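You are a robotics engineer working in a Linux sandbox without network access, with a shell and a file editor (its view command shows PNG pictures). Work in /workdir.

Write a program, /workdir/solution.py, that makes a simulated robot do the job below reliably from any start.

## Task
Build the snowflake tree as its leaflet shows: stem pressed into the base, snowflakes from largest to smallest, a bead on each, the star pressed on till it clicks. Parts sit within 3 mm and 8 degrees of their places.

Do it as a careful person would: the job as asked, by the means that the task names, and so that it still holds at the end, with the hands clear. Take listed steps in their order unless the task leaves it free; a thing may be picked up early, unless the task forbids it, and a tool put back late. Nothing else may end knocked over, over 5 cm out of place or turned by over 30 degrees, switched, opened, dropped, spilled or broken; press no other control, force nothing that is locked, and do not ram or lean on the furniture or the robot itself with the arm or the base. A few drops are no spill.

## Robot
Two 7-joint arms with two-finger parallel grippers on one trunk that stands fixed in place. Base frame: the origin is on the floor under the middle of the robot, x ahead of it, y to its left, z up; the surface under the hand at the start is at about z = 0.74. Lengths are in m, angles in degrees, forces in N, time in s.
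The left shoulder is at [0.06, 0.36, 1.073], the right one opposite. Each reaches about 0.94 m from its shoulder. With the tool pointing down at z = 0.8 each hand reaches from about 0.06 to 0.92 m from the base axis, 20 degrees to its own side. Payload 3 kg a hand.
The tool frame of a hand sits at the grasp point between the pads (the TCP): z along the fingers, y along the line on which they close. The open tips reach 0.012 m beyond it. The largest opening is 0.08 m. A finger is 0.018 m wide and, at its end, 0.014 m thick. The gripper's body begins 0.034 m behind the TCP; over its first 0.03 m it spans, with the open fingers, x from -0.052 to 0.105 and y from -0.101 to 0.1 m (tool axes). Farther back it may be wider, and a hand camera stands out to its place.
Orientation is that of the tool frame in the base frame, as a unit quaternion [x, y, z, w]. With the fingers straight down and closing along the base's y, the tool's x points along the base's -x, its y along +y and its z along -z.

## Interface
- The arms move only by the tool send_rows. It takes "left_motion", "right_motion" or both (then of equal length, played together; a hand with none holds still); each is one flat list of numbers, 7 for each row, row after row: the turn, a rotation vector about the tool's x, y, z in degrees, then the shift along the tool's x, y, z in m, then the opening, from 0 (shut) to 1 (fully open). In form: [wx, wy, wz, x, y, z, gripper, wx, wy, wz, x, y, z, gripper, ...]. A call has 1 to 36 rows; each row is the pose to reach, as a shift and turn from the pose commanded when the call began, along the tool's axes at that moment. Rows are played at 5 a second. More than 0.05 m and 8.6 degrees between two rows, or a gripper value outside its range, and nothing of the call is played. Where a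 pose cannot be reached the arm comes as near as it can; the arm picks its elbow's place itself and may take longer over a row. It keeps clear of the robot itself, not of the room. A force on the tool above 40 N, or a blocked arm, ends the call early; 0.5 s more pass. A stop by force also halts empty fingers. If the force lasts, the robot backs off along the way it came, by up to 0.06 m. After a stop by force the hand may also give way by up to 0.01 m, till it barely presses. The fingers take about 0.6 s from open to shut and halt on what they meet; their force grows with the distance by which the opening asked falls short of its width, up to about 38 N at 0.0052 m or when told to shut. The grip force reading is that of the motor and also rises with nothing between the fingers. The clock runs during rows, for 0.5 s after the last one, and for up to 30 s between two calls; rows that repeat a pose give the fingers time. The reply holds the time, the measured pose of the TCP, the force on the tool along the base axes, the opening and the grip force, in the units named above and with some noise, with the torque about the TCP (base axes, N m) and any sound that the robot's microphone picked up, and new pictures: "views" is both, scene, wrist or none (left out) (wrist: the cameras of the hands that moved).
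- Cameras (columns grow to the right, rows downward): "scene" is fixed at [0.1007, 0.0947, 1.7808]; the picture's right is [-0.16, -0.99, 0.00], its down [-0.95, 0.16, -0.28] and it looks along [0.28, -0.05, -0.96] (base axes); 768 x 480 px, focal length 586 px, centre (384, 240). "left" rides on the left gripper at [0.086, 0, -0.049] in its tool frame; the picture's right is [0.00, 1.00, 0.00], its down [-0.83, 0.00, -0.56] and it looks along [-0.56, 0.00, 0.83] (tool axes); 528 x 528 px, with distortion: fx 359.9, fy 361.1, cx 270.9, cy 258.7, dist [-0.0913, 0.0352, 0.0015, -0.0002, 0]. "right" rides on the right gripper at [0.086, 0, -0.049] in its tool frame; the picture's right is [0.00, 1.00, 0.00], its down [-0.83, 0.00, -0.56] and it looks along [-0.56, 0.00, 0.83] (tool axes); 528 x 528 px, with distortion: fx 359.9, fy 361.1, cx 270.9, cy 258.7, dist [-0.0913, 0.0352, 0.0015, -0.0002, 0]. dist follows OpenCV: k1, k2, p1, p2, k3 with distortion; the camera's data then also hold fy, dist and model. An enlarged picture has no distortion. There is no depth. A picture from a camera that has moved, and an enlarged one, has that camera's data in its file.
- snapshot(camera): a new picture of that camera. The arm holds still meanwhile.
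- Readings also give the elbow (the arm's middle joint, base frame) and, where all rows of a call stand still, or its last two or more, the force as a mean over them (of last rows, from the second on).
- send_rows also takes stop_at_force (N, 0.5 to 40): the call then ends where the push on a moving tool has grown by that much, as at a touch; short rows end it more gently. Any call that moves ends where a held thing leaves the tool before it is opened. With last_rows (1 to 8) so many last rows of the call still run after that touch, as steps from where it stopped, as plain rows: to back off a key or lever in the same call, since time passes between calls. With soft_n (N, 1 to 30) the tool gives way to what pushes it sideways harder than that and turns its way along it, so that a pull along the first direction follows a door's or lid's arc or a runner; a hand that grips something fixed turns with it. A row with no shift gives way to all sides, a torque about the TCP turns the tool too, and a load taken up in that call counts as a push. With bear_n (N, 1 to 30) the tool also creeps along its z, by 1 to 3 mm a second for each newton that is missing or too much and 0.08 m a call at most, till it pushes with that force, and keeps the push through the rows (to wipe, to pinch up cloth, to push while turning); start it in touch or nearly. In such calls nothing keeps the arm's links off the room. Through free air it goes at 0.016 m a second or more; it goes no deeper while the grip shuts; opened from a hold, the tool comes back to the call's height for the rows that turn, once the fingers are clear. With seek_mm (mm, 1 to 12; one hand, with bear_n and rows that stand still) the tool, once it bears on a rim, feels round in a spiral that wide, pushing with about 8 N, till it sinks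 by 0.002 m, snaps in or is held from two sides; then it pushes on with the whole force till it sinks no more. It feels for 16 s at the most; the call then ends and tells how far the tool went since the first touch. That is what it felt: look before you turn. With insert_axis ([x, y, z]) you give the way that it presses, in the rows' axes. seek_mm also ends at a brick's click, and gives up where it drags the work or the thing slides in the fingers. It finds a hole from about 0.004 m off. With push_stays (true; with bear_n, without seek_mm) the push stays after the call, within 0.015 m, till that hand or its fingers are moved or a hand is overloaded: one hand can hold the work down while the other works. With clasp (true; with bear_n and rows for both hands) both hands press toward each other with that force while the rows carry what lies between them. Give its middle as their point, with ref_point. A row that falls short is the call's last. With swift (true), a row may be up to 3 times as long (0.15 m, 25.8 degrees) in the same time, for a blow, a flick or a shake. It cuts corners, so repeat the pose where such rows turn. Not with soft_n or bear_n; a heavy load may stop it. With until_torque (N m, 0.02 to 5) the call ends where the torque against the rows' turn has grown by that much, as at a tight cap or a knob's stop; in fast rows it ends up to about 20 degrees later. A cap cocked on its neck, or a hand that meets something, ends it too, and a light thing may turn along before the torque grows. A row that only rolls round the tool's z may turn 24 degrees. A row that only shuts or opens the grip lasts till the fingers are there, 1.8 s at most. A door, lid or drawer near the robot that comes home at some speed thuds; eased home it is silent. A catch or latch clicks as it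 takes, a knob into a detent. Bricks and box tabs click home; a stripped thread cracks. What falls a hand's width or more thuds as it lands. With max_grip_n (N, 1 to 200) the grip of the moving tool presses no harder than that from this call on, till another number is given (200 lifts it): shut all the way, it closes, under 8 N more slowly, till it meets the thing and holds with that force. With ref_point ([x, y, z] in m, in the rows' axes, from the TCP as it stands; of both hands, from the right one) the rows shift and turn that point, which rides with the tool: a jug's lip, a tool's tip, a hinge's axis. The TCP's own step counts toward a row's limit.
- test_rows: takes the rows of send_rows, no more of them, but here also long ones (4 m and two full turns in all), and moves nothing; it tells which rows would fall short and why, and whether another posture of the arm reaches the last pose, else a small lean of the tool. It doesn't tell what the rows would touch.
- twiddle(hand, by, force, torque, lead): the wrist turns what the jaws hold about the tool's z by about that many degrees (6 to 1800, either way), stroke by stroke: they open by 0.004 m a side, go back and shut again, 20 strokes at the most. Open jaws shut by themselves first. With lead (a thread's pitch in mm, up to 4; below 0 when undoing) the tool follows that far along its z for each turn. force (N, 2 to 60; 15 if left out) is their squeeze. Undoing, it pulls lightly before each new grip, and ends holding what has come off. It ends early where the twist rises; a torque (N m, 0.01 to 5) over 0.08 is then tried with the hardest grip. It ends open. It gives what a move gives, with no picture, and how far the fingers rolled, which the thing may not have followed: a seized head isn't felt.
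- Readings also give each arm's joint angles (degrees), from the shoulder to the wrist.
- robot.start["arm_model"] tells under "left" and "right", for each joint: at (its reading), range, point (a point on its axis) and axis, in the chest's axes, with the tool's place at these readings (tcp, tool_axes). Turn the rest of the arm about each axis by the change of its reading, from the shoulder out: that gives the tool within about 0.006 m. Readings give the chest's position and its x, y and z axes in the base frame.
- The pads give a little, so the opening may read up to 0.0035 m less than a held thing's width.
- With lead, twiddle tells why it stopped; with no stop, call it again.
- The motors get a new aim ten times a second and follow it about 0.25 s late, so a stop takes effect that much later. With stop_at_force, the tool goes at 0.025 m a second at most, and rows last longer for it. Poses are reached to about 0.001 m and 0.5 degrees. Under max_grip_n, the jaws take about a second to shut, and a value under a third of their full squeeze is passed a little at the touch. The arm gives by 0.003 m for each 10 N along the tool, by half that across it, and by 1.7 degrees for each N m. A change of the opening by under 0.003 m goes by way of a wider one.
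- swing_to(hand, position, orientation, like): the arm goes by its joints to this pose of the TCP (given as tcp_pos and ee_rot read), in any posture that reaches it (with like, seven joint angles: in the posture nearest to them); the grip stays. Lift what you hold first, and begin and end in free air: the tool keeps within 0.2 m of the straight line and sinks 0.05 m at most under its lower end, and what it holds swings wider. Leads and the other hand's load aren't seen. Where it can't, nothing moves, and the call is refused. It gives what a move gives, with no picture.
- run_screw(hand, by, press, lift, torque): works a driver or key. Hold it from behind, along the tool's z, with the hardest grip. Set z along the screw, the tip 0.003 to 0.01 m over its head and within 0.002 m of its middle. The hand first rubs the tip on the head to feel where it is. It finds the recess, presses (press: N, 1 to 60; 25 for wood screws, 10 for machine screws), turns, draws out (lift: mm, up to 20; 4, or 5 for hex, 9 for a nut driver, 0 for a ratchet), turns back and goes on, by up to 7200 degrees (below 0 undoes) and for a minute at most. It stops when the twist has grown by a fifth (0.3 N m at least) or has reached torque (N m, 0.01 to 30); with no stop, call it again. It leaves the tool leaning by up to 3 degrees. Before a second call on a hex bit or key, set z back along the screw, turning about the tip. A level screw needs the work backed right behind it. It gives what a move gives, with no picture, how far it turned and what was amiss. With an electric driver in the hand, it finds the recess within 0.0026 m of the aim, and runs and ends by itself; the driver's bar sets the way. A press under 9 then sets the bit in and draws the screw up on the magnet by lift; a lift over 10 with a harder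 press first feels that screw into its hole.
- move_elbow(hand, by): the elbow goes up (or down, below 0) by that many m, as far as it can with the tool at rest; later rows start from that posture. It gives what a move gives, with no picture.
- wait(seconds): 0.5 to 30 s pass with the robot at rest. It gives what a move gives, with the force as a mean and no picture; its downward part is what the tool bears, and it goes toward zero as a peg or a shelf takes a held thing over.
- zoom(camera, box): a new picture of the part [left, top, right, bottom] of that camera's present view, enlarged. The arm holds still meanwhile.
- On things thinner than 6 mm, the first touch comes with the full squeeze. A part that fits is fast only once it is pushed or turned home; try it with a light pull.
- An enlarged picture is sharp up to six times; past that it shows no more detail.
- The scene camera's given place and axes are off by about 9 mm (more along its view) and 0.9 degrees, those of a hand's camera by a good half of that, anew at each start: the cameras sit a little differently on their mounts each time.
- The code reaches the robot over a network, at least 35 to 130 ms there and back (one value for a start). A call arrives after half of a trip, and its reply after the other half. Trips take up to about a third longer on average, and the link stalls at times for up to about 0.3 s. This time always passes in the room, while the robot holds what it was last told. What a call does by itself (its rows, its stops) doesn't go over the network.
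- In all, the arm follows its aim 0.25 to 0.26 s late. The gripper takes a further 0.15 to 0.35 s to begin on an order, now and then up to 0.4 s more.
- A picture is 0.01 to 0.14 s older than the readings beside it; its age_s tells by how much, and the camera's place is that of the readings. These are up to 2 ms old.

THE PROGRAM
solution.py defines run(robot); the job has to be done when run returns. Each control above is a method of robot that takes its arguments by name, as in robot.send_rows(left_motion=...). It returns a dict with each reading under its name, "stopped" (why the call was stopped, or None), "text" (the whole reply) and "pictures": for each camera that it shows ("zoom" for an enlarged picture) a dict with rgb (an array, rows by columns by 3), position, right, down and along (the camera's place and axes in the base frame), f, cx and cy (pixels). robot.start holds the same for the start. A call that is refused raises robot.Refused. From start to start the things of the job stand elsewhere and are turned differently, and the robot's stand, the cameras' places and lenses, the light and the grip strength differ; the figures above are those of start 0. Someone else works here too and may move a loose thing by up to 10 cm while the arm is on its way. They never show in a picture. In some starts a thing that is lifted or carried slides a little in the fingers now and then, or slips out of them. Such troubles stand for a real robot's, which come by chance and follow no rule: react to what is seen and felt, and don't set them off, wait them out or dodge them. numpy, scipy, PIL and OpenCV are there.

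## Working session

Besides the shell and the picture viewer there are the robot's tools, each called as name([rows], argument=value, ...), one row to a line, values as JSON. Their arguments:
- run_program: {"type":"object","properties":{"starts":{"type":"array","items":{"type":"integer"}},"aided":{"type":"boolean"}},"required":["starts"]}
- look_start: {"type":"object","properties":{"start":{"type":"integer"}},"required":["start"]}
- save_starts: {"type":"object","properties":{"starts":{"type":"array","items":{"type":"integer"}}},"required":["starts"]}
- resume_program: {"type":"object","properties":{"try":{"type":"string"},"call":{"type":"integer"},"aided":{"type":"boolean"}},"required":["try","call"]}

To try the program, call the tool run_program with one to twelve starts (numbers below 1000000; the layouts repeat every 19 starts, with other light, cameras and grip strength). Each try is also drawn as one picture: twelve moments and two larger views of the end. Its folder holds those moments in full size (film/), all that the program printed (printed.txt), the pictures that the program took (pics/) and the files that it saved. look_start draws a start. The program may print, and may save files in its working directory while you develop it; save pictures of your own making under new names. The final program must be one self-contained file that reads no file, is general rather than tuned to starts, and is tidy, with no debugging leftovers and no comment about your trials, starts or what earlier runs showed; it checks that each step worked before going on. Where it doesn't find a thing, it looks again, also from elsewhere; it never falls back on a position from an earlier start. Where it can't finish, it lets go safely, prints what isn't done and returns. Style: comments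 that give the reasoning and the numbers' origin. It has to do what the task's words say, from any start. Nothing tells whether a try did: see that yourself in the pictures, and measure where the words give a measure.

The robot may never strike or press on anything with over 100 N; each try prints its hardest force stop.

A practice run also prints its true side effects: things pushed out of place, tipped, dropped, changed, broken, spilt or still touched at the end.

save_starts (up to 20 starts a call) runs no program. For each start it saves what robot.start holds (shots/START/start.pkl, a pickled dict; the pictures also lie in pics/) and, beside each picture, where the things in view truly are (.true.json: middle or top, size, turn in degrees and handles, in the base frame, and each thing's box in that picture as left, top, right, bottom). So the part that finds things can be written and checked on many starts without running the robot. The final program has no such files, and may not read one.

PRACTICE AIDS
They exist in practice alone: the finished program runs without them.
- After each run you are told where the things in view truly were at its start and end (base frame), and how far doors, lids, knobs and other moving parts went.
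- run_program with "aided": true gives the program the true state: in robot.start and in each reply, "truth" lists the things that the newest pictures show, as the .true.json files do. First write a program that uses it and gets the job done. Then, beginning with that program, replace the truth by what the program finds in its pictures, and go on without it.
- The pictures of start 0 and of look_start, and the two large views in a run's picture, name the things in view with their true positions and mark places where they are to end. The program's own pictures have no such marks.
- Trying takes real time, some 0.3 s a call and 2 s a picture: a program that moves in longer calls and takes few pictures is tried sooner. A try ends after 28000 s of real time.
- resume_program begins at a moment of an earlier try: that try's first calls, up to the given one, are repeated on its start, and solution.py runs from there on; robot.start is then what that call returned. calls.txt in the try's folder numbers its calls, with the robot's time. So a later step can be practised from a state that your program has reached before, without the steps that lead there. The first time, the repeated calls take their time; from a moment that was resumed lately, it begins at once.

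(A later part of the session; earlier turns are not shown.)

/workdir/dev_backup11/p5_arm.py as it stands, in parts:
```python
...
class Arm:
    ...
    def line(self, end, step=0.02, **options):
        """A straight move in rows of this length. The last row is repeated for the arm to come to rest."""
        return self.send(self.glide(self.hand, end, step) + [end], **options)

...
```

run_program(starts=[419,421,424,425,427,436])

```text
start 419: the program ran to its end; ended at 835 s after 517 calls; force stops 0; side effects: none; picture: runs/045_start419/film.png
truly, at the start (base frame, m): huge green snowflake middle [0.735, 0.15, 0.766], turned -90.0 degrees; red wooden bead middle [0.608, -0.054, 0.759], turned 2.0 degrees; large white snowflake middle [0.74, -0.405, 0.766], turned -67.0 degrees; red wooden bead middle [0.851, -0.133, 0.747], turned 5.0 degrees; large green snowflake middle [0.59, 0.14, 0.766], turned -44.0 degrees; red wooden bead middle [0.461, -0.153, 0.747], turned 46.0 degrees; medium white snowflake middle [0.6, -0.4, 0.766], turned -21.0 degrees; red wooden bead middle [0.581, -0.204, 0.759], turned -37.0 degrees; medium green snowflake middle [0.75, 0.015, 0.766], turned 2.0 degrees; red wooden bead middle [0.521, 0.048, 0.759], turned -21.0 degrees; small white snowflake middle [0.755, -0.275, 0.766], turned 25.0 degrees; red wooden bead middle [0.639, -0.529, 0.747], turned 108.0 degrees; small green snowflake middle [0.64, 0.02, 0.766], turned 48.0 degrees; red wooden bead middle [0.502, -0.25, 0.759], turned -80.0 degrees; tree stem middle [0.65, -0.28, 0.845], turned -90.0 degrees; gold star topper middle [0.535, -0.325, 0.783], turned -90.0 degrees
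truly, at the end (base frame, m): huge green snowflake middle [0.69, -0.129, 0.8], turned -90.0 degrees; red wooden bead middle [0.69, -0.13, 0.809], turned 4.0 degrees; large white snowflake middle [0.691, -0.13, 0.819], turned -60.0 degrees; red wooden bead middle [0.69, -0.129, 0.847], turned 102.0 degrees; large green snowflake middle [0.69, -0.129, 0.838], turned -30.0 degrees; red wooden bead middle [0.69, -0.129, 0.885], turned 42.0 degrees; medium white snowflake middle [0.69, -0.129, 0.856], turned 0.0 degrees; red wooden bead middle [0.69, -0.129, 0.828], turned -40.0 degrees; medium green snowflake middle [0.689, -0.13, 0.875], turned 30.0 degrees; red wooden bead middle [0.69, -0.129, 0.903], turned -21.0 degrees; small white snowflake middle [0.69, -0.129, 0.894], turned 62.0 degrees; red wooden bead middle [0.69, -0.129, 0.922], turned 106.0 degrees; small green snowflake middle [0.69, -0.129, 0.913], turned 30.0 degrees; red wooden bead middle [0.69, -0.129, 0.866], turned -74.0 degrees; tree stem middle [0.69, -0.129, 0.852], turned -88.0 degrees; gold star topper middle [0.69, -0.129, 0.963], turned -89.0 degrees
The tree is built.

start 421: the program ran to its end; ended at 912 s after 525 calls; force stops 0; side effects: none; picture: runs/045_start421/film.png
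truly, at the start (base frame, m): huge green snowflake middle [0.785, 0.3, 0.766], turned -90.0 degrees; red wooden bead middle [0.576, 0.139, 0.759], turned 175.0 degrees; large white snowflake middle [0.79, -0.255, 0.766], turned -67.0 degrees; red wooden bead middle [0.582, -0.066, 0.759], turned 32.0 degrees; large green snowflake middle [0.64, 0.29, 0.766], turned -44.0 degrees; red wooden bead middle [0.611, 0.033, 0.759], turned 34.0 degrees; medium white snowflake middle [0.65, -0.25, 0.766], turned -21.0 degrees; red wooden bead middle [0.633, -0.116, 0.759], turned 102.0 degrees; medium green snowflake middle [0.8, 0.165, 0.766], turned 2.0 degrees; red wooden bead middle [0.515, -0.024, 0.747], turned 33.0 degrees; small white snowflake middle [0.805, -0.125, 0.766], turned 25.0 degrees; red wooden bead middle [0.524, 0.139, 0.747], turned -105.0 degrees; small green snowflake middle [0.69, 0.17, 0.766], turned 48.0 degrees; red wooden bead middle [0.543, -0.105, 0.759], turned -107.0 degrees; tree stem middle [0.7, -0.13, 0.845], turned -90.0 degrees; gold star topper middle [0.585, -0.175, 0.783], turned -90.0 degrees
truly, at the end (base frame, m): huge green snowflake middle [0.74, 0.021, 0.8], turned -149.0 degrees; red wooden bead middle [0.74, 0.02, 0.866], turned 174.0 degrees; large white snowflake middle [0.74, 0.02, 0.819], turned -60.0 degrees; red wooden bead middle [0.74, 0.021, 0.847], turned 24.0 degrees; large green snowflake middle [0.74, 0.021, 0.837], turned -90.0 degrees; red wooden bead middle [0.74, 0.021, 0.809], turned 17.0 degrees; medium white snowflake middle [0.74, 0.02, 0.856], turned 0.0 degrees; red wooden bead middle [0.74, 0.021, 0.828], turned 112.0 degrees; medium green snowflake middle [0.739, 0.021, 0.875], turned 30.0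 degrees; red wooden bead middle [0.74, 0.021, 0.884], turned 30.0 degrees; small white snowflake middle [0.74, 0.021, 0.894], turned 58.0 degrees; red wooden bead middle [0.74, 0.021, 0.922], turned -98.0 degrees; small green snowflake middle [0.74, 0.021, 0.913], turned -30.0 degrees; red wooden bead middle [0.739, 0.021, 0.903], turned -107.0 degrees; tree stem middle [0.74, 0.021, 0.852], turned -86.0 degrees; gold star topper middle [0.74, 0.021, 0.963], turned -90.0 degrees
bead: it is not where it was seen
The tree is built.

start 424: the program ran to its end; ended at 943 s after 532 calls; force stops 0; side effects: none; picture: runs/045_start424/film.png
truly, at the start (base frame, m): huge green snowflake middle [0.735, 0.25, 0.766], turned -90.0 degrees; red wooden bead middle [0.839, 0.155, 0.75], turned -13.0 degrees; large white snowflake middle [0.74, -0.305, 0.766], turned -67.0 degrees; red wooden bead middle [0.499, 0.019, 0.759], turned -7.0 degrees; large green snowflake middle [0.59, 0.24, 0.766], turned -44.0 degrees; red wooden bead middle [0.829, 0.222, 0.747], turned 164.0 degrees; medium white snowflake middle [0.6, -0.3, 0.766], turned -21.0 degrees; red wooden bead middle [0.465, -0.135, 0.747], turned 69.0 degrees; medium green snowflake middle [0.75, 0.115, 0.766], turned 2.0 degrees; red wooden bead middle [0.648, -0.144, 0.759], turned 93.0 degrees; small white snowflake middle [0.755, -0.175, 0.766], turned 25.0 degrees; red wooden bead middle [0.611, 0.054, 0.759], turned 7.0 degrees; small green snowflake middle [0.64, 0.12, 0.766], turned 48.0 degrees; red wooden bead middle [0.679, 0.056, 0.759], turned 166.0 degrees; tree stem middle [0.65, -0.18, 0.845], turned -90.0 degrees; gold star topper middle [0.535, -0.225, 0.783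], turned -90.0 degrees
truly, at the end (base frame, m): huge green snowflake middle [0.69, -0.029, 0.8], turned -90.0 degrees; red wooden bead middle [0.69, -0.03, 0.885], turned -10.0 degrees; large white snowflake middle [0.69, -0.03, 0.819], turned -58.0 degrees; red wooden bead middle [0.69, -0.03, 0.866], turned -9.0 degrees; large green snowflake middle [0.689, -0.03, 0.838], turned -30.0 degrees; red wooden bead middle [0.69, -0.03, 0.922], turned 162.0 degrees; medium white snowflake middle [0.689, -0.03, 0.856], turned 0.0 degrees; red wooden bead middle [0.689, -0.03, 0.903], turned 66.0 degrees; medium green snowflake middle [0.69, -0.029, 0.875], turned -30.0 degrees; red wooden bead middle [0.69, -0.029, 0.847], turned 104.0 degrees; small white snowflake middle [0.69, -0.03, 0.894], turned 0.0 degrees; red wooden bead middle [0.69, -0.03, 0.828], turned 0.0 degrees; small green snowflake middle [0.69, -0.03, 0.913], turned 30.0 degrees; red wooden bead middle [0.689, -0.03, 0.809], turned 137.0 degrees; tree stem middle [0.69, -0.03, 0.852], turned -87.0 degrees; gold star topper middle [0.69, -0.03, 0.963], turned -90.0 degrees
The tree is built.

start 425: the program ran to its end; ended at 819 s after 481 calls; force stops 0; side effects: none; picture: runs/045_start425/film.png
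truly, at the start (base frame, m): huge green snowflake middle [0.735, 0.25, 0.766], turned -90.0 degrees; red wooden bead middle [0.507, -0.017, 0.759], turned 75.0 degrees; large white snowflake middle [0.74, -0.305, 0.766], turned -67.0 degrees; red wooden bead middle [0.609, 0.058, 0.759], turned 158.0 degrees; large green snowflake middle [0.59, 0.24, 0.766], turned -44.0 degrees; red wooden bead middle [0.473, -0.216, 0.75], turned -155.0 degrees; medium white snowflake middle [0.6, -0.3, 0.766], turned -21.0 degrees; red wooden bead middle [0.853, 0.143, 0.747], turned -43.0 degrees; medium green snowflake middle [0.75, 0.115, 0.766], turned 2.0 degrees; red wooden bead middle [0.458, -0.275, 0.747], turned -103.0 degrees; small white snowflake middle [0.755, -0.175, 0.766], turned 25.0 degrees; red wooden bead middle [0.563, -0.048, 0.759], turned -107.0 degrees; small green snowflake middle [0.64, 0.12, 0.766], turned 48.0 degrees; red wooden bead middle [0.63, -0.425, 0.747], turned 79.0 degrees; tree stem middle [0.65, -0.18, 0.845], turned -90.0 degrees; gold star topper middle [0.535, -0.225, 0.783], turned -90.0 degrees
truly, at the end (base frame, m): huge green snowflake middle [0.69, -0.029, 0.8], turned -90.0 degrees; red wooden bead middle [0.69, -0.03, 0.847], turned 76.0 degrees; large white snowflake middle [0.69, -0.03, 0.819], turned -59.0 degrees; red wooden bead middle [0.691, -0.03, 0.809], turned 155.0 degrees; large green snowflake middle [0.69, -0.03, 0.838], turned -30.0 degrees; red wooden bead middle [0.69, -0.03, 0.885], turned 124.0 degrees; medium white snowflake middle [0.69, -0.03, 0.856], turned 0.0 degrees; red wooden bead middle [0.69, -0.029, 0.866], turned -40.0 degrees; medium green snowflake middle [0.69, -0.03, 0.875], turned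 -30.0 degrees; red wooden bead middle [0.69, -0.03, 0.903], turned -102.0 degrees; small white snowflake middle [0.689, -0.03, 0.894], turned 0.0 degrees; red wooden bead middle [0.691, -0.03, 0.828], turned -103.0 degrees; small green snowflake middle [0.69, -0.03, 0.913], turned -30.0 degrees; red wooden bead middle [0.689, -0.03, 0.922], turned 80.0 degrees; tree stem middle [0.69, -0.03, 0.852], turned -91.0 degrees; gold star topper middle [0.69, -0.03, 0.963], turned -89.0 degrees
truly, parts that move: red mailer right inner wall turns from 90 (shut) to 0 (open) degrees: 0 at the start, 0 to 0 on the way, 0 at the end
The tree is built.

start 427: the program ran to its end; ended at 993 s after 593 calls; force stops 0; side effects: none; picture: runs/045_start427/film.png
truly, at the start (base frame, m): huge green snowflake middle [0.735, 0.2, 0.766], turned -90.0 degrees; red wooden bead middle [0.81, -0.001, 0.759], turned -40.0 degrees; large white snowflake middle [0.74, -0.355, 0.766], turned -67.0 degrees; red wooden bead middle [0.826, -0.139, 0.751], turned 108.0 degrees; large green snowflake middle [0.59, 0.19, 0.766], turned -44.0 degrees; red wooden bead middle [0.627, -0.269, 0.759], turned -148.0 degrees; medium white snowflake middle [0.6, -0.35, 0.766], turned -21.0 degrees; red wooden bead middle [0.451, -0.305, 0.747], turned -120.0 degrees; medium green snowflake middle [0.75, 0.065, 0.766], turned 2.0 degrees; red wooden bead middle [0.468, -0.254, 0.747], turned 161.0 degrees; small white snowflake middle [0.755, -0.225, 0.766], turned 25.0 degrees; red wooden bead middle [0.588, -0.033, 0.759], turned 131.0 degrees; small green snowflake middle [0.64, 0.07, 0.766], turned 48.0 degrees; red wooden bead middle [0.762, -0.157, 0.759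], turned 79.0 degrees; tree stem middle [0.65, -0.23, 0.845], turned -90.0 degrees; gold star topper middle [0.535, -0.275, 0.783], turned -90.0 degrees
truly, at the end (base frame, m): huge green snowflake middle [0.691, -0.079, 0.8], turned -150.0 degrees; red wooden bead middle [0.69, -0.079, 0.847], turned -34.0 degrees; large white snowflake middle [0.69, -0.079, 0.819], turned -60.0 degrees; red wooden bead middle [0.69, -0.08, 0.866], turned -153.0 degrees; large green snowflake middle [0.69, -0.08, 0.838], turned -90.0 degrees; red wooden bead middle [0.691, -0.08, 0.885], turned -148.0 degrees; medium white snowflake middle [0.691, -0.08, 0.856], turned 0.0 degrees; red wooden bead middle [0.691, -0.08, 0.922], turned -122.0 degrees; medium green snowflake middle [0.69, -0.08, 0.875], turned 30.0 degrees; red wooden bead middle [0.69, -0.08, 0.903], turned 156.0 degrees; small white snowflake middle [0.691, -0.08, 0.894], turned 2.0 degrees; red wooden bead middle [0.69, -0.079, 0.828], turned 134.0 degrees; small green snowflake middle [0.691, -0.08, 0.913], turned 30.0 degrees; red wooden bead middle [0.69, -0.079, 0.809], turned 77.0 degrees; tree stem middle [0.691, -0.08, 0.852], turned -94.0 degrees; gold star topper middle [0.69, -0.08, 0.963], turned -89.0 degrees
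truly, parts that move: red mailer right inner wall turns from 90 (shut) to 0 (open) degrees: 0 at the start, 0 to 0 on the way, 0 at the end; red mailer right front ear turns from 90 (shut) to 0 (open) degrees: -0 at the start, -0 to -0 on the way, -0 at the end
The tree is built.

start 436: the program ran to its end; ended at 922 s after 531 calls; force stops 0; side effects: none; picture: runs/045_start436/film.png
truly, at the start (base frame, m): huge green snowflake middle [0.535, 0.35, 0.766], turned -90.0 degrees; red wooden bead middle [0.427, 0.457, 0.747], turned 8.0 degrees; large white snowflake middle [0.54, -0.205, 0.766], turned -67.0 degrees; red wooden bead middle [0.264, 0.141, 0.747], turned 128.0 degrees; large green snowflake middle [0.39, 0.34, 0.766], turned -44.0 degrees; red wooden bead middle [0.302, 0.228, 0.759], turned -112.0 degrees; medium white snowflake middle [0.4, -0.2, 0.766], turned -21.0 degrees; red wooden bead middle [0.271, -0.005, 0.747], turned 58.0 degrees; medium green snowflake middle [0.55, 0.215, 0.766], turned 2.0 degrees; red wooden bead middle [0.395, -0.096, 0.759], turned -23.0 degrees; small white snowflake middle [0.555, -0.075, 0.766], turned 25.0 degrees; red wooden bead middle [0.273, 0.044, 0.747], turned 56.0 degrees; small green snowflake middle [0.44, 0.22, 0.766], turned 48.0 degrees; red wooden bead middle [0.394, 0.048, 0.759], turned -99.0 degrees; tree stem middle [0.45, -0.08, 0.845], turned -90.0 degrees; gold star topper middle [0.335, -0.125, 0.783], turned -90.0 degrees
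truly, at the end (base frame, m): huge green snowflake middle [0.491, 0.07, 0.8], turned -93.0 degrees; red wooden bead middle [0.49, 0.069, 0.923], turned 6.0 degrees; large white snowflake middle [0.491, 0.07, 0.819], turned -59.0 degrees; red wooden bead middle [0.49, 0.07, 0.885], turned 129.0 degrees; large green snowflake middle [0.49, 0.07, 0.838], turned -27.0 degrees; red wooden bead middle [0.491, 0.07, 0.904], turned -112.0 degrees; medium white snowflake middle [0.491, 0.07, 0.856], turned -1.0 degrees; red wooden bead middle [0.49, 0.07, 0.866], turned 54.0 degrees; medium green snowflake middle [0.49, 0.069, 0.875], turned -30.0 degrees; red wooden bead middle [0.49, 0.069, 0.828], turned -26.0 degrees; small white snowflake middle [0.49, 0.07, 0.894], turned 0.0 degrees; red wooden bead middle [0.491, 0.069, 0.847], turned 53.0 degrees; small green snowflake middle [0.49, 0.07, 0.913], turned 29.0 degrees; red wooden bead middle [0.49, 0.07, 0.809], turned -96.0 degrees; tree stem middle [0.491, 0.07, 0.852], turned -96.0 degrees; gold star topper middle [0.491, 0.07, 0.963], turned -91.0 degrees
The tree is built.
```

run_program(starts=[429,432,449,437,452,455])

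```text
start 429: the program ran to its end; ended at 831 s after 506 calls; force stops 0; side effects: none; picture: runs/046_start429/film.png
truly, at the start (base frame, m): huge green snowflake middle [0.685, 0.25, 0.766], turned -90.0 degrees; red wooden bead middle [0.554, -0.018, 0.759], turned 50.0 degrees; large white snowflake middle [0.69, -0.305, 0.766], turned -67.0 degrees; red wooden bead middle [0.443, -0.01, 0.759], turned -171.0 degrees; large green snowflake middle [0.54, 0.24, 0.766], turned -44.0 degrees; red wooden bead middle [0.744, -0.102, 0.759], turned -42.0 degrees; medium white snowflake middle [0.55, -0.3, 0.766], turned -21.0 degrees; red wooden bead middle [0.622, -0.141, 0.759], turned -54.0 degrees; medium green snowflake middle [0.7, 0.115, 0.766], turned 2.0 degrees; red wooden bead middle [0.73, -0.032, 0.759], turned 98.0 degrees; small white snowflake middle [0.705, -0.175, 0.766], turned 25.0 degrees; red wooden bead middle [0.439, -0.304, 0.759], turned 99.0 degrees; small green snowflake middle [0.59, 0.12, 0.766], turned 48.0 degrees; red wooden bead middle [0.592, -0.383, 0.759], turned 118.0 degrees; tree stem middle [0.6, -0.18, 0.845], turned -90.0 degrees; gold star topper middle [0.485, -0.225, 0.783], turned -90.0 degrees
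truly, at the end (base frame, m): huge green snowflake middle [0.64, -0.029, 0.8], turned -91.0 degrees; red wooden bead middle [0.64, -0.03, 0.809], turned 52.0 degrees; large white snowflake middle [0.64, -0.03, 0.819], turned -60.0 degrees; red wooden bead middle [0.64, -0.029, 0.885], turned -167.0 degrees; large green snowflake middle [0.64, -0.029, 0.838], turned -30.0 degrees; red wooden bead middle [0.639, -0.029, 0.866], turned -38.0 degrees; medium white snowflake middle [0.64, -0.029, 0.856], turned 0.0 degrees; red wooden bead middle [0.64, -0.029, 0.847], turned -55.0 degrees; medium green snowflake middle [0.639, -0.03, 0.875], turned 30.0 degrees; red wooden bead middle [0.639, -0.029, 0.828], turned 96.0 degrees; small white snowflake middle [0.639, -0.029, 0.894], turned -1.0 degrees; red wooden bead middle [0.64, -0.03, 0.904], turned 102.0 degrees; small green snowflake middle [0.639, -0.029, 0.913], turned 30.0 degrees; red wooden bead middle [0.639, -0.029, 0.923], turned 120.0 degrees; tree stem middle [0.64, -0.029, 0.852], turned -92.0 degrees; gold star topper middle [0.639, -0.029, 0.963], turned -92.0 degrees
The tree is built.

start 432: the program ran to its end; ended at 855 s after 497 calls; force stops 0; side effects: none; picture: runs/046_start432/film.png
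truly, at the start (base frame, m): huge green snowflake middle [0.585, 0.25, 0.766], turned -90.0 degrees; red wooden bead middle [0.467, -0.102, 0.759], turned 88.0 degrees; large white snowflake middle [0.59, -0.305, 0.766], turned -67.0 degrees; red wooden bead middle [0.353, -0.033, 0.759], turned -97.0 degrees; large green snowflake middle [0.44, 0.24, 0.766], turned -44.0 degrees; red wooden bead middle [0.453, -0.217, 0.759], turned -137.0 degrees; medium white snowflake middle [0.45, -0.3, 0.766], turned -21.0 degrees; red wooden bead middle [0.639, -0.053, 0.759], turned -19.0 degrees; medium green snowflake middle [0.6, 0.115, 0.766], turned 2.0 degrees; red wooden bead middle [0.348, 0.168, 0.759], turned 155.0 degrees; small white snowflake middle [0.605, -0.175, 0.766], turned 25.0 degrees; red wooden bead middle [0.324, 0.068, 0.747], turned 123.0 degrees; small green snowflake middle [0.49, 0.12, 0.766], turned 48.0 degrees; red wooden bead middle [0.542, 0.045, 0.759], turned 9.0 degrees; tree stem middle [0.5, -0.18, 0.845], turned -90.0 degrees; gold star topper middle [0.385, -0.225, 0.783], turned -90.0 degrees
truly, at the end (base frame, m): huge green snowflake middle [0.541, -0.03, 0.8], turned -90.0 degrees; red wooden bead middle [0.54, -0.029, 0.828], turned 48.0 degrees; large white snowflake middle [0.54, -0.03, 0.819], turned -61.0 degrees; red wooden bead middle [0.54, -0.03, 0.866], turned -97.0 degrees; large green snowflake middle [0.54, -0.03, 0.838], turned -30.0 degrees; red wooden bead middle [0.54, -0.031, 0.885], turned -137.0 degrees; medium white snowflake middle [0.54, -0.03, 0.856], turned 0.0 degrees; red wooden bead middle [0.541, -0.03, 0.847], turned -20.0 degrees; medium green snowflake middle [0.54, -0.03, 0.875], turned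 30.0 degrees; red wooden bead middle [0.54, -0.031, 0.922], turned 147.0 degrees; small white snowflake middle [0.54, -0.031, 0.894], turned -1.0 degrees; red wooden bead middle [0.54, -0.031, 0.903], turned 121.0 degrees; small green snowflake middle [0.54, -0.03, 0.913], turned 30.0 degrees; red wooden bead middle [0.54, -0.029, 0.809], turned -19.0 degrees; tree stem middle [0.54, -0.03, 0.852], turned -89.0 degrees; gold star topper middle [0.54, -0.03, 0.963], turned -91.0 degrees
The tree is built.

start 449: the program ran to its end; ended at 956 s after 574 calls; force stops 0; side effects: none; picture: runs/046_start449/film.png
truly, at the start (base frame, m): huge green snowflake middle [0.635, 0.35, 0.766], turned -90.0 degrees; red wooden bead middle [0.752, 0.347, 0.747], turned -31.0 degrees; large white snowflake middle [0.64, -0.205, 0.766], turned -67.0 degrees; red wooden bead middle [0.63, 0.449, 0.747], turned -157.0 degrees; large green snowflake middle [0.49, 0.34, 0.766], turned -44.0 degrees; red wooden bead middle [0.713, 0.185, 0.759], turned 8.0 degrees; medium white snowflake middle [0.5, -0.2, 0.766], turned -21.0 degrees; red wooden bead middle [0.497, -0.081, 0.759], turned -101.0 degrees; medium green snowflake middle [0.65, 0.215, 0.766], turned 2.0 degrees; red wooden bead middle [0.357, -0.051, 0.747], turned -157.0 degrees; small white snowflake middle [0.655, -0.075, 0.766], turned 25.0 degrees; red wooden bead middle [0.405, 0.197, 0.759], turned -135.0 degrees; small green snowflake middle [0.54, 0.22, 0.766], turned 48.0 degrees; red wooden bead middle [0.372, 0.139, 0.747], turned 6.0 degrees; tree stem middle [0.55, -0.08, 0.845], turned -90.0 degrees; gold star topper middle [0.435, -0.125, 0.783], turned -90.0 degrees
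truly, at the end (base frame, m): huge green snowflake middle [0.59, 0.07, 0.8], turned -90.0 degrees; red wooden bead middle [0.59, 0.071, 0.903], turned -32.0 degrees; large white snowflake middle [0.59, 0.071, 0.819], turned -60.0 degrees; red wooden bead middle [0.589, 0.071, 0.922], turned -156.0 degrees; large green snowflake middle [0.59, 0.07, 0.838], turned -30.0 degrees; red wooden bead middle [0.59, 0.071, 0.809], turned -25.0 degrees; medium white snowflake middle [0.589, 0.071, 0.856], turned 0.0 degrees; red wooden bead middle [0.59, 0.071, 0.828], turned -101.0 degrees; medium green snowflake middle [0.59, 0.071, 0.875], turned -30.0 degrees; red wooden bead middle [0.59, 0.07, 0.885], turned 59.0 degrees; small white snowflake middle [0.59, 0.071, 0.894], turned 1.0 degrees; red wooden bead middle [0.59, 0.07, 0.847], turned -137.0 degrees; small green snowflake middle [0.59, 0.071, 0.913], turned 30.0 degrees; red wooden bead middle [0.59, 0.071, 0.866], turned 7.0 degrees; tree stem middle [0.59, 0.071, 0.852], turned -88.0 degrees; gold star topper middle [0.59, 0.071, 0.963], turned -91.0 degrees
bead: it slipped out of the fingers
bead: it is not seen in its seat
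The tree is built.

start 437: the program ran to its end; ended at 903 s after 536 calls; force stops 0; side effects: none; picture: runs/046_start437/film.png
truly, at the start (base frame, m): huge green snowflake middle [0.535, 0.3, 0.766], turned -90.0 degrees; red wooden bead middle [0.337, 0.014, 0.759], turned -91.0 degrees; large white snowflake middle [0.54, -0.255, 0.766], turned -67.0 degrees; red wooden bead middle [0.293, -0.088, 0.759], turned 1.0 degrees; large green snowflake middle [0.39, 0.29, 0.766], turned -44.0 degrees; red wooden bead middle [0.409, -0.073, 0.759], turned 118.0 degrees; medium white snowflake middle [0.4, -0.25, 0.766], turned -21.0 degrees; red wooden bead middle [0.371, -0.124, 0.759], turned -174.0 degrees; medium green snowflake middle [0.55, 0.165, 0.766], turned 2.0 degrees; red wooden bead middle [0.358, 0.113, 0.759], turned -2.0 degrees; small white snowflake middle [0.555, -0.125, 0.766], turned 25.0 degrees; red wooden bead middle [0.295, 0.019, 0.759], turned 50.0 degrees; small green snowflake middle [0.44, 0.17, 0.766], turned 48.0 degrees; red wooden bead middle [0.299, 0.097, 0.759], turned 59.0 degrees; tree stem middle [0.45, -0.13, 0.845], turned -90.0 degrees; gold star topper middle [0.335, -0.175, 0.783], turned -90.0 degrees
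truly, at the end (base frame, m): huge green snowflake middle [0.49, 0.019, 0.8], turned -90.0 degrees; red wooden bead middle [0.489, 0.02, 0.828], turned -93.0 degrees; large white snowflake middle [0.491, 0.02, 0.819], turned -60.0 degrees; red wooden bead middle [0.49, 0.02, 0.903], turned 3.0 degrees; large green snowflake middle [0.49, 0.02, 0.838], turned -30.0 degrees; red wooden bead middle [0.49, 0.02, 0.809], turned 114.0 degrees; medium white snowflake middle [0.489, 0.02, 0.856], turned 2.0 degrees; red wooden bead middle [0.489, 0.02, 0.922], turned -151.0 degrees; medium green snowflake middle [0.49, 0.02, 0.875], turned -29.0 degrees; red wooden bead middle [0.49, 0.019, 0.847], turned -3.0 degrees; small white snowflake middle [0.489, 0.019, 0.894], turned 3.0 degrees; red wooden bead middle [0.49, 0.02, 0.866], turned 50.0 degrees; small green snowflake middle [0.49, 0.02, 0.913], turned 31.0 degrees; red wooden bead middle [0.49, 0.02, 0.885], turned 59.0 degrees; tree stem middle [0.49, 0.02, 0.852], turned -87.0 degrees; gold star topper middle [0.49, 0.019, 0.963], turned -89.0 degrees
bead: it is not where it was seen
The tree is built.

start 452: the program ran to its end; ended at 1041 s after 596 calls; force stops 1, the hardest at 40 N; side effects: none; picture: runs/046_start452/film.png
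truly, at the start (base frame, m): huge green snowflake middle [0.535, 0.3, 0.766], turned -90.0 degrees; red wooden bead middle [0.267, 0.255, 0.747], turned 102.0 degrees; large white snowflake middle [0.54, -0.255, 0.766], turned -67.0 degrees; red wooden bead middle [0.448, 0.094, 0.759], turned -179.0 degrees; large green snowflake middle [0.39, 0.29, 0.766], turned -44.0 degrees; red wooden bead middle [0.394, 0.391, 0.747], turned 64.0 degrees; medium white snowflake middle [0.4, -0.25, 0.766], turned -21.0 degrees; red wooden bead middle [0.388, -0.065, 0.759], turned 166.0 degrees; medium green snowflake middle [0.55, 0.165, 0.766], turned 2.0 degrees; red wooden bead middle [0.304, -0.251, 0.759], turned -54.0 degrees; small white snowflake middle [0.555, -0.125, 0.766], turned 25.0 degrees; red wooden bead middle [0.577, 0.093, 0.759], turned 97.0 degrees; small green snowflake middle [0.44, 0.17, 0.766], turned 48.0 degrees; red wooden bead middle [0.304, -0.103, 0.759], turned -66.0 degrees; tree stem middle [0.45, -0.13, 0.845], turned -90.0 degrees; gold star topper middle [0.335, -0.175, 0.783], turned -90.0 degrees
truly, at the end (base frame, m): huge green snowflake middle [0.489, 0.022, 0.8], turned -91.0 degrees; red wooden bead middle [0.489, 0.022, 0.885], turned 100.0 degrees; large white snowflake middle [0.489, 0.022, 0.819], turned -61.0 degrees; red wooden bead middle [0.489, 0.021, 0.809], turned -175.0 degrees; large green snowflake middle [0.489, 0.022, 0.838], turned -31.0 degrees; red wooden bead middle [0.488, 0.022, 0.922], turned 63.0 degrees; medium white snowflake middle [0.488, 0.022, 0.856], turned 0.0 degrees; red wooden bead middle [0.489, 0.021, 0.847], turned 164.0 degrees; medium green snowflake middle [0.489, 0.022, 0.875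], turned -30.0 degrees; red wooden bead middle [0.489, 0.021, 0.903], turned -50.0 degrees; small white snowflake middle [0.489, 0.022, 0.894], turned 0.0 degrees; red wooden bead middle [0.489, 0.021, 0.828], turned 101.0 degrees; small green snowflake middle [0.489, 0.022, 0.913], turned 30.0 degrees; red wooden bead middle [0.489, 0.022, 0.866], turned -66.0 degrees; tree stem middle [0.489, 0.022, 0.852], turned -85.0 degrees; gold star topper middle [0.488, 0.022, 0.963], turned -91.0 degrees
truly, parts that move: red mailer right inner wall turns from 90 (shut) to 0 (open) degrees: 0 at the start, 0 to 0 on the way, 0 at the end
The tree is built.

start 455: the program ran to its end; ended at 939 s after 550 calls; force stops 0; side effects: none; picture: runs/046_start455/film.png
truly, at the start (base frame, m): huge green snowflake middle [0.535, 0.35, 0.766], turned -90.0 degrees; red wooden bead middle [0.427, 0.457, 0.747], turned 8.0 degrees; large white snowflake middle [0.54, -0.205, 0.766], turned -67.0 degrees; red wooden bead middle [0.264, 0.141, 0.747], turned 128.0 degrees; large green snowflake middle [0.39, 0.34, 0.766], turned -44.0 degrees; red wooden bead middle [0.302, 0.228, 0.759], turned -112.0 degrees; medium white snowflake middle [0.4, -0.2, 0.766], turned -21.0 degrees; red wooden bead middle [0.271, -0.005, 0.747], turned 58.0 degrees; medium green snowflake middle [0.55, 0.215, 0.766], turned 2.0 degrees; red wooden bead middle [0.395, -0.096, 0.759], turned -23.0 degrees; small white snowflake middle [0.555, -0.075, 0.766], turned 25.0 degrees; red wooden bead middle [0.273, 0.044, 0.747], turned 56.0 degrees; small green snowflake middle [0.44, 0.22, 0.766], turned 48.0 degrees; red wooden bead middle [0.394, 0.048, 0.759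], turned -99.0 degrees; tree stem middle [0.45, -0.08, 0.845], turned -90.0 degrees; gold star topper middle [0.335, -0.125, 0.783], turned -90.0 degrees
truly, at the end (base frame, m): huge green snowflake middle [0.49, 0.069, 0.8], turned -93.0 degrees; red wooden bead middle [0.49, 0.069, 0.923], turned 7.0 degrees; large white snowflake middle [0.49, 0.069, 0.819], turned -60.0 degrees; red wooden bead middle [0.49, 0.068, 0.885], turned 123.0 degrees; large green snowflake middle [0.49, 0.068, 0.838], turned -30.0 degrees; red wooden bead middle [0.49, 0.068, 0.904], turned -114.0 degrees; medium white snowflake middle [0.49, 0.069, 0.857], turned 1.0 degrees; red wooden bead middle [0.49, 0.068, 0.866], turned 55.0 degrees; medium green snowflake middle [0.489, 0.069, 0.875], turned -30.0 degrees; red wooden bead middle [0.489, 0.069, 0.828], turned -25.0 degrees; small white snowflake middle [0.49, 0.069, 0.894], turned 0.0 degrees; red wooden bead middle [0.489, 0.069, 0.847], turned 59.0 degrees; small green snowflake middle [0.49, 0.068, 0.913], turned 30.0 degrees; red wooden bead middle [0.49, 0.069, 0.81], turned -98.0 degrees; tree stem middle [0.49, 0.069, 0.852], turned -85.0 degrees; gold star topper middle [0.49, 0.069, 0.963], turned -89.0 degrees
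bead: it is not where it was seen
The tree is built.
```

```bash
cd /workdir; md5sum solution.py final_v3.py runs/046_start452/solution.py; cat runs/046_start452/printed.txt; ls runs/046_start452/film; head -3 runs/046_start452/calls.txt; awk '{print $4}' runs/046_start452/calls.txt | sort | uniq -c; tail -130 runs/046_start452/calls.txt | awk '{printf "%s:%s:%s  ", $1,$2,$4} END {print ""}'
```

```text
daa4c7ed19abdbf6a1ef4518d56b1c5f  solution.py
daa4c7ed19abdbf6a1ef4518d56b1c5f  final_v3.py
daa4c7ed19abdbf6a1ef4518d56b1c5f  runs/046_start452/solution.py
The tree is built.
00_0s.png
01_38s.png
02_66s.png
03_130s.png
04_180s.png
05_247s.png
06_322s.png
07_445s.png
08_551s.png
09_762s.png
10_896s.png
11_1041s.png
1 4.8 s send_rows
2 4.8 s test_rows
3 7.3 s send_rows
     35 move_elbow
    390 send_rows
     41 snapshot
      5 swing_to
     38 test_rows
      4 wait
     83 zoom
467:827.8:send_rows  468:827.8:zoom  469:828.9:send_rows  470:829.9:send_rows  471:830.9:send_rows  472:831.0:zoom  473:833.2:send_rows  474:833.3:zoom  475:835.3:send_rows  476:836.5:send_rows  477:838.3:send_rows  478:838.4:zoom  479:841.1:test_rows  480:843.1:send_rows  481:847.6:send_rows  482:848.7:send_rows  483:848.8:zoom  484:850.0:send_rows  485:852.1:send_rows  486:855.5:send_rows  487:855.6:zoom  488:857.5:send_rows  489:859.5:send_rows  490:864.0:send_rows  491:865.1:send_rows  492:865.2:zoom  493:866.3:send_rows  494:867.3:send_rows  495:868.3:send_rows  496:868.4:zoom  497:870.8:send_rows  498:870.9:zoom  499:872.7:send_rows  500:873.9:send_rows  501:875.5:send_rows  502:875.5:zoom  503:880.0:send_rows  504:880.1:test_rows  505:881.2:send_rows  506:883.4:move_elbow  507:887.2:send_rows  508:888.4:send_rows  509:888.5:zoom  510:889.5:send_rows  511:892.1:send_rows  512:895.7:send_rows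  513:896.6:send_rows  514:896.7:zoom  515:898.2:send_rows  516:900.1:send_rows  517:903.9:send_rows  518:905.0:send_rows  519:907.4:send_rows  520:907.5:zoom  521:907.6:zoom  522:910.0:send_rows  523:910.1:zoom  524:910.2:zoom  525:911.4:send_rows  526:912.4:send_rows  527:912.4:zoom  528:912.5:zoom  529:916.6:send_rows  530:920.3:send_rows  531:921.8:wait  532:923.0:send_rows  533:924.4:send_rows  534:926.2:send_rows  535:926.2:zoom  536:926.4:zoom  537:930.9:send_rows  538:931.0:test_rows  539:932.2:move_elbow  540:936.9:send_rows  541:938.0:send_rows  542:939.0:send_rows  543:939.1:snapshot  544:941.0:move_elbow  545:945.7:send_rows  546:946.8:send_rows  547:954.5:swing_to  548:954.6:test_rows  549:956.9:move_elbow  550:961.6:send_rows  551:962.8:send_rows  552:963.7:send_rows  553:963.8:snapshot  554:963.9:zoom  555:967.3:test_rows  556:968.5:send_rows  557:970.4:move_elbow  558:975.1:send_rows  559:976.0:send_rows  560:977.4:send_rows  561:978.4:send_rows  562:981.0:send_rows  563:984.4:send_rows  564:985.8:send_rows  565:987.1:send_rows  566:988.5:send_rows  567:990.3:send_rows  568:990.4:test_rows  569:994.8:send_rows  570:994.9:snapshot  571:995.0:test_rows  572:997.8:send_rows  573:998.8:send_rows  574:998.9:snapshot  575:999.0:zoom  576:1002.0:test_rows  577:1003.6:send_rows  578:1008.3:send_rows  579:1009.3:send_rows  580:1010.6:send_rows  581:1013.2:send_rows  582:1016.8:send_rows  583:1018.2:send_rows  584:1019.6:send_rows  585:1020.8:send_rows  586:1022.5:send_rows  587:1022.7:test_rows  588:1027.1:send_rows  589:1027.2:snapshot  590:1027.3:test_rows  591:1030.2:send_rows  592:1031.4:send_rows  593:1031.4:snapshot  594:1031.5:zoom  595:1039.3:send_rows  596:1040.5:send_rows  
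```

View /workdir/runs/046_start452/film.png

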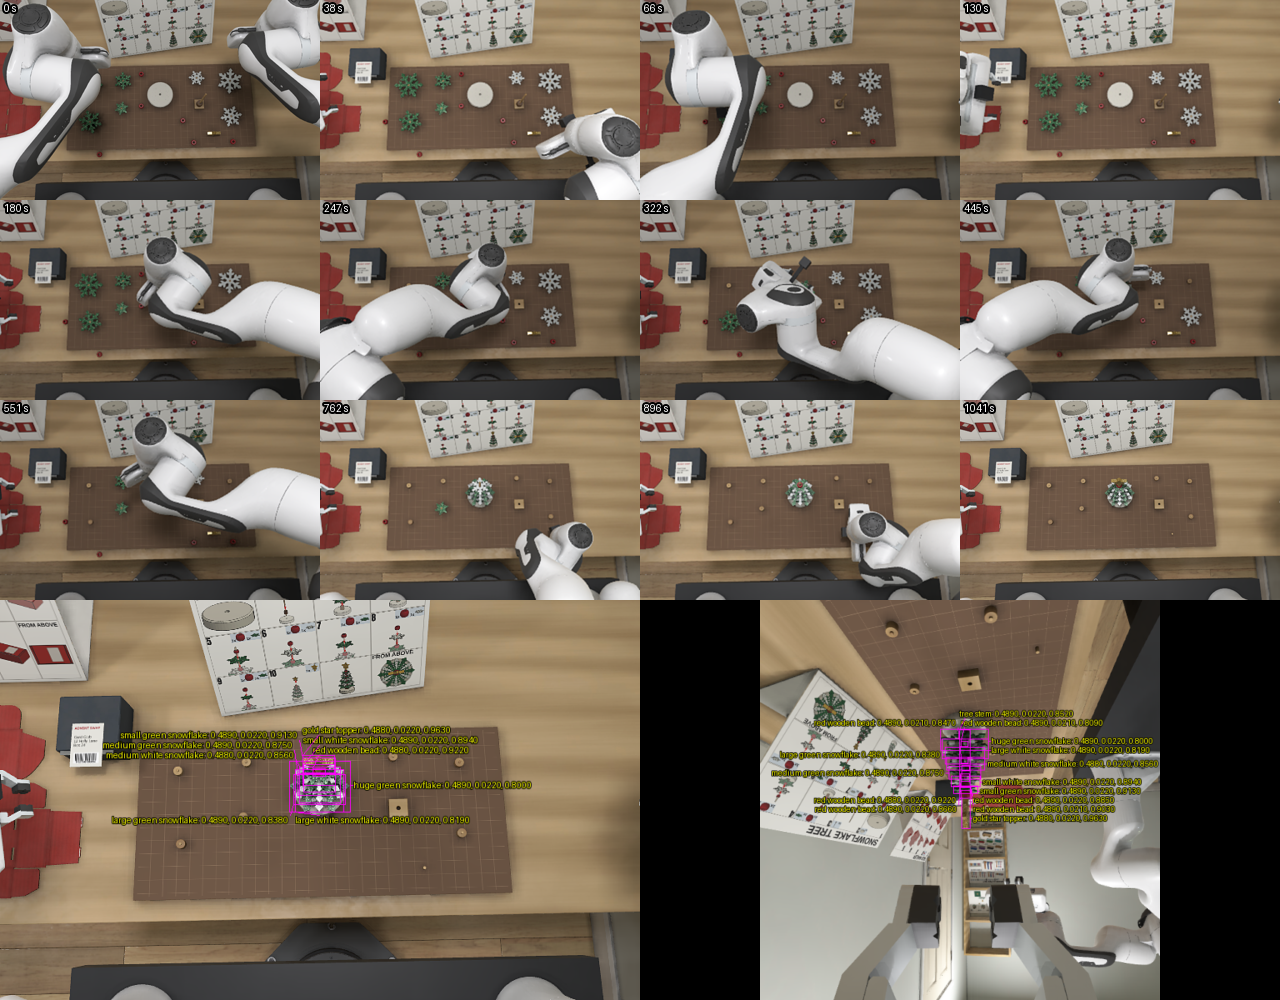

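```bash
cd /workdir; grep -n -B4 -A3 wait runs/046_start452/calls.txt | cut -d: -f2- | sed 's/^[0-9]*-//' | tr '\n' ';'; echo; echo; echo "press calls in logged runs:"; grep -h "stop_at_force': \(16\|24\|32\)" runs/04[34]_*/log.txt | sed 's/.*send_rows//' | cut -c1-135 | head -40; grep -l "limit at" runs/0[34]*/log.txt
```

```text
90 157.2 s send_rows;91 158.2 s send_rows;92 158.3 s zoom;93 160.9 s send_rows;94 162.5 s wait;95 179.7 s send_rows;96 181.7 s send_rows;97 183.3 s move_elbow;-;102 188.1 s send_rows;103 189.1 s send_rows;104 189.2 s zoom;105 192.7 s send_rows;106 194.3 s wait;107 198.8 s send_rows;108 200.8 s send_rows;109 202.4 s wait;110 203.3 s send_rows;111 204.7 s send_rows;112 206.5 s send_rows;-;527 912.4 s zoom;528 912.5 s zoom;529 916.6 s send_rows;530 920.3 s send_rows;531 921.8 s wait;532 923.0 s send_rows;533 924.4 s send_rows;534 926.2 s send_rows;

press calls in logged runs:
 right {'stop_at_force': 16} [0.6904, -0.1287, 0.9268] [-0.2, -0.1, 8.7] 0.0063 None heard: snap
 right {'stop_at_force': 16} [0.6916, -0.1294, 0.9258] [-0.1, -0.5, 0.1] 0.0063 stopped in row 9 (right hand): the force on the tool ch
 right {'stop_at_force': 16} [0.6921, -0.1312, 0.9693] [-0.5, -1.1, 0.6] 0.0099 stopped in row 19 (right hand): the force on the tool c
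 right {'stop_at_force': 16} [0.5427, -0.0317, 0.9245] [-0.4, 0.6, 1.4] 0.0062 stopped in row 19 (right hand): the force on the tool ch
 right {'stop_at_force': 16} [0.7416, 0.0213, 0.9248] [-0.1, 0.2, 26.9] 0.0064 None heard: snap
 right {'stop_at_force': 16} [0.7406, 0.0189, 0.97] [0.2, 0.7, 0.6] 0.01 stopped in row 20 (right hand): the force on the tool changed 
 right {'stop_at_force': 16} [0.5014, 0.07, 0.9349] [-1.2, 0.1, 21.4] 0.0062 None heard: snap
 right {'stop_at_force': 16} [0.491, 0.071, 0.9698] [-1.1, 0.0, 0.8] 0.0099 stopped in row 15 (right hand): the force on the tool chang
 right {'stop_at_force': 16} [0.6935, -0.0281, 0.9261] [-0.4, 0.3, -0.5] 0.0063 stopped in row 8 (right hand): the force on the tool ch
 right {'stop_at_force': 16} [0.694, -0.0793, 0.9269] [-0.9, 0.2, 8.7] 0.0064 None heard: snap
 right {'stop_at_force': 16} [0.6923, -0.1298, 0.9244] [-0.3, -1.2, 1.2] 0.0063 stopped in row 8 (right hand): the force on the tool ch
 right {'stop_at_force': 16} [0.5919, 0.0705, 0.9256] [-0.6, -0.2, 0.4] 0.0062 stopped in row 10 (right hand): the force on the tool ch
 right {'stop_at_force': 16} [0.5405, -0.0291, 0.9252] [-0.3, 0.1, 8.4] 0.0064 None heard: snap
 right {'stop_at_force': 16} [0.5428, -0.0286, 0.9238] [0.7, -0.8, -0.9] 0.0064 stopped in row 8 (right hand): the force on the tool ch
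 right {'stop_at_force': 16} [0.5404, -0.0311, 0.9699] [0.2, -0.4, 0.1] 0.0095 stopped in row 15 (right hand): the force on the tool ch
 right {'stop_at_force': 16} [0.7431, 0.0248, 0.9349] [-0.7, -0.7, 25.5] 0.0062 None heard: snap
 right {'stop_at_force': 16} [0.7405, 0.0199, 0.9692] [0.0, 0.2, 1.3] 0.0098 stopped in row 18 (right hand): the force on the tool chan
 right {'stop_at_force': 16} [0.4898, 0.0713, 0.9258] [-0.3, 0.0, 8.9] 0.0063 None heard: snap
 right {'stop_at_force': 16} [0.4896, 0.0696, 0.9706] [0.2, -0.5, 0.9] 0.01 stopped in row 13 (right hand): the force on the tool chang
 right {'stop_at_force': 16} [0.6915, -0.0291, 0.9263] [0.4, 0.6, 1.2] 0.006 stopped in row 9 (right hand): the force on the tool chang
 right {'stop_at_force': 16} [0.6921, -0.0328, 0.9703] [-0.1, 0.5, 0.5] 0.0098 stopped in row 18 (right hand): the force on the tool ch
runs/030_start12/log.txt
runs/030_start335/log.txt
runs/043_start14/log.txt
runs/043_start398/log.txt
```

```bash
cd /workdir; cat > solution.py <<'EOF'
def run(robot):
    print("\n".join(line[:260] for line in robot.start["text"].split("\n") if not line.startswith(("left_", "chest", "truth"))))
EOF
```

```text
(no output)
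```

resume_program(try="046_start452", call=108)

```text
start 452: the program ran to its end; ended at 201 s after 0 calls; force stops 0; side effects: tree stem is still touched; picture: runs/047_start452/film.png
truly, at the start (base frame, m): huge green snowflake middle [0.535, 0.3, 0.766], turned -90.0 degrees; red wooden bead middle [0.267, 0.255, 0.747], turned 102.0 degrees; large white snowflake middle [0.54, -0.255, 0.766], turned -67.0 degrees; red wooden bead middle [0.448, 0.094, 0.759], turned -179.0 degrees; large green snowflake middle [0.39, 0.29, 0.766], turned -44.0 degrees; red wooden bead middle [0.394, 0.391, 0.747], turned 64.0 degrees; medium white snowflake middle [0.4, -0.25, 0.766], turned -21.0 degrees; red wooden bead middle [0.388, -0.065, 0.759], turned 166.0 degrees; medium green snowflake middle [0.55, 0.165, 0.766], turned 2.0 degrees; red wooden bead middle [0.304, -0.251, 0.759], turned -54.0 degrees; small white snowflake middle [0.555, -0.125, 0.766], turned 25.0 degrees; red wooden bead middle [0.577, 0.093, 0.759], turned 97.0 degrees; small green snowflake middle [0.44, 0.17, 0.766], turned 48.0 degrees; red wooden bead middle [0.304, -0.103, 0.759], turned -66.0 degrees; tree stem middle [0.45, -0.13, 0.845], turned -90.0 degrees; gold star topper middle [0.335, -0.175, 0.783], turned -90.0 degrees
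truly, at the end (base frame, m): huge green snowflake middle [0.535, 0.3, 0.766], turned -90.0 degrees; red wooden bead middle [0.267, 0.255, 0.747], turned 102.0 degrees; large white snowflake middle [0.54, -0.255, 0.766], turned -67.0 degrees; red wooden bead middle [0.448, 0.094, 0.759], turned -179.0 degrees; large green snowflake middle [0.39, 0.29, 0.766], turned -44.0 degrees; red wooden bead middle [0.394, 0.391, 0.747], turned 64.0 degrees; medium green snowflake middle [0.55, 0.165, 0.766], turned 2.0 degrees; small white snowflake middle [0.555, -0.125, 0.766], turned 25.0 degrees; red wooden bead middle [0.577, 0.093, 0.759], turned 97.0 degrees; small green snowflake middle [0.44, 0.17, 0.766], turned 48.0 degrees; tree stem middle [0.49, 0.02, 0.852], turned -83.0 degrees; plaster tree base middle [0.49, 0.02, 0.763], turned -90.0 degrees; brown project board middle [0.45, 0.02, 0.754], turned -90.0 degrees; snowflake tree leaflet middle [0.775, 0.023, 0.873], turned -82.0 degrees; address label middle [0.575, 0.46, 0.815], turned -90.0 degrees; red mailer right inner wall middle [0.41, 0.522, 0.741], turned to 0.0 degrees (shut 90.0, open 0.0)
truly, parts that move: red mailer right inner wall turns from 90 (shut) to 0 (open) degrees: 0 at the start, 0 to 0 on the way, 0 at the end
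time: 200.8
right_tcp_pos: [0.4905, 0.0208, 0.9244]
right_ee_rot: [-0.436, 0.9, -0.001, 0.004]
right_wrist_force: [0.8, 0.6, -0.2]
right_moment: [0.12, -0.09, -0.04]
right_finger_gap: 0.0061
right_gripper_force: 38.7
right_joint angles: [36.4, 15.5, 5.2, 121.7, -2.4, 42.6, -8.6]
right_elbow: [0.1889, -0.2559, 1.3552]
right joints allow a turn about the tool's z of: [130.0, -230.0]
heard: snap
stopped in row 6 (right hand): the force on the tool changed by as much as was asked; the commanded pose now lies on the row's line, as far along as the tool got
```

```bash
cd /workdir; cp final_v3.py solution.py; md5sum solution.py; grep -n "def press" -A7 dev/p8_job.py | head -9
```

```text
daa4c7ed19abdbf6a1ef4518d56b1c5f  solution.py
219:    def press(self, arm, height):
220-        """The click comes at 8 to 15 N. The arm gives 3 mm for each 10 N, so it aims well under the seat's height."""
221-        for force in (16, 24, 32):
222-            if not self.clicked:
223-                arm.line(shifted(arm.hand, UP * (height - 0.012 - arm.hand[2, 3])), 0.0007, stop_at_force=force)
224-
225:    def press_home(self, arm):
226-        """Press the stem into the base, or the star onto the stem, till it clicks."""
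227-        shape = arm.load.shape
```

```bash
cd /workdir; md5sum solution.py final_v3.py runs/045_start419/solution.py runs/046_start455/solution.py; for r in runs/045_* runs/046_*; do echo "$r: $(tr '\n' '|' < $r/printed.txt)"; done; python - <<'EOF'
import cv2, glob, numpy as np
ims=[]
for r in sorted(glob.glob('runs/04[56]_*')):
    im=cv2.imread(sorted(glob.glob(r+'/film/*.png'))[-1]); im=cv2.resize(im,(480,300),interpolation=cv2.INTER_AREA)
    cv2.putText(im,r.split('start')[1],(5,22),0,.7,(0,255,255),2); ims.append(im)
cv2.imwrite('/tmp/ends.png',np.vstack([np.hstack(ims[i:i+3]) for i in range(0,12,3)]))
EOF
```

```text
daa4c7ed19abdbf6a1ef4518d56b1c5f  solution.py
daa4c7ed19abdbf6a1ef4518d56b1c5f  final_v3.py
daa4c7ed19abdbf6a1ef4518d56b1c5f  runs/045_start419/solution.py
daa4c7ed19abdbf6a1ef4518d56b1c5f  runs/046_start455/solution.py
runs/045_start419: The tree is built.|
runs/045_start421: bead: it is not where it was seen|The tree is built.|
runs/045_start424: The tree is built.|
runs/045_start425: The tree is built.|
runs/045_start427: The tree is built.|
runs/045_start436: The tree is built.|
runs/046_start429: The tree is built.|
runs/046_start432: The tree is built.|
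runs/046_start437: bead: it is not where it was seen|The tree is built.|
runs/046_start449: bead: it slipped out of the fingers|bead: it is not seen in its seat|The tree is built.|
runs/046_start452: The tree is built.|
runs/046_start455: bead: it is not where it was seen|The tree is built.|
```

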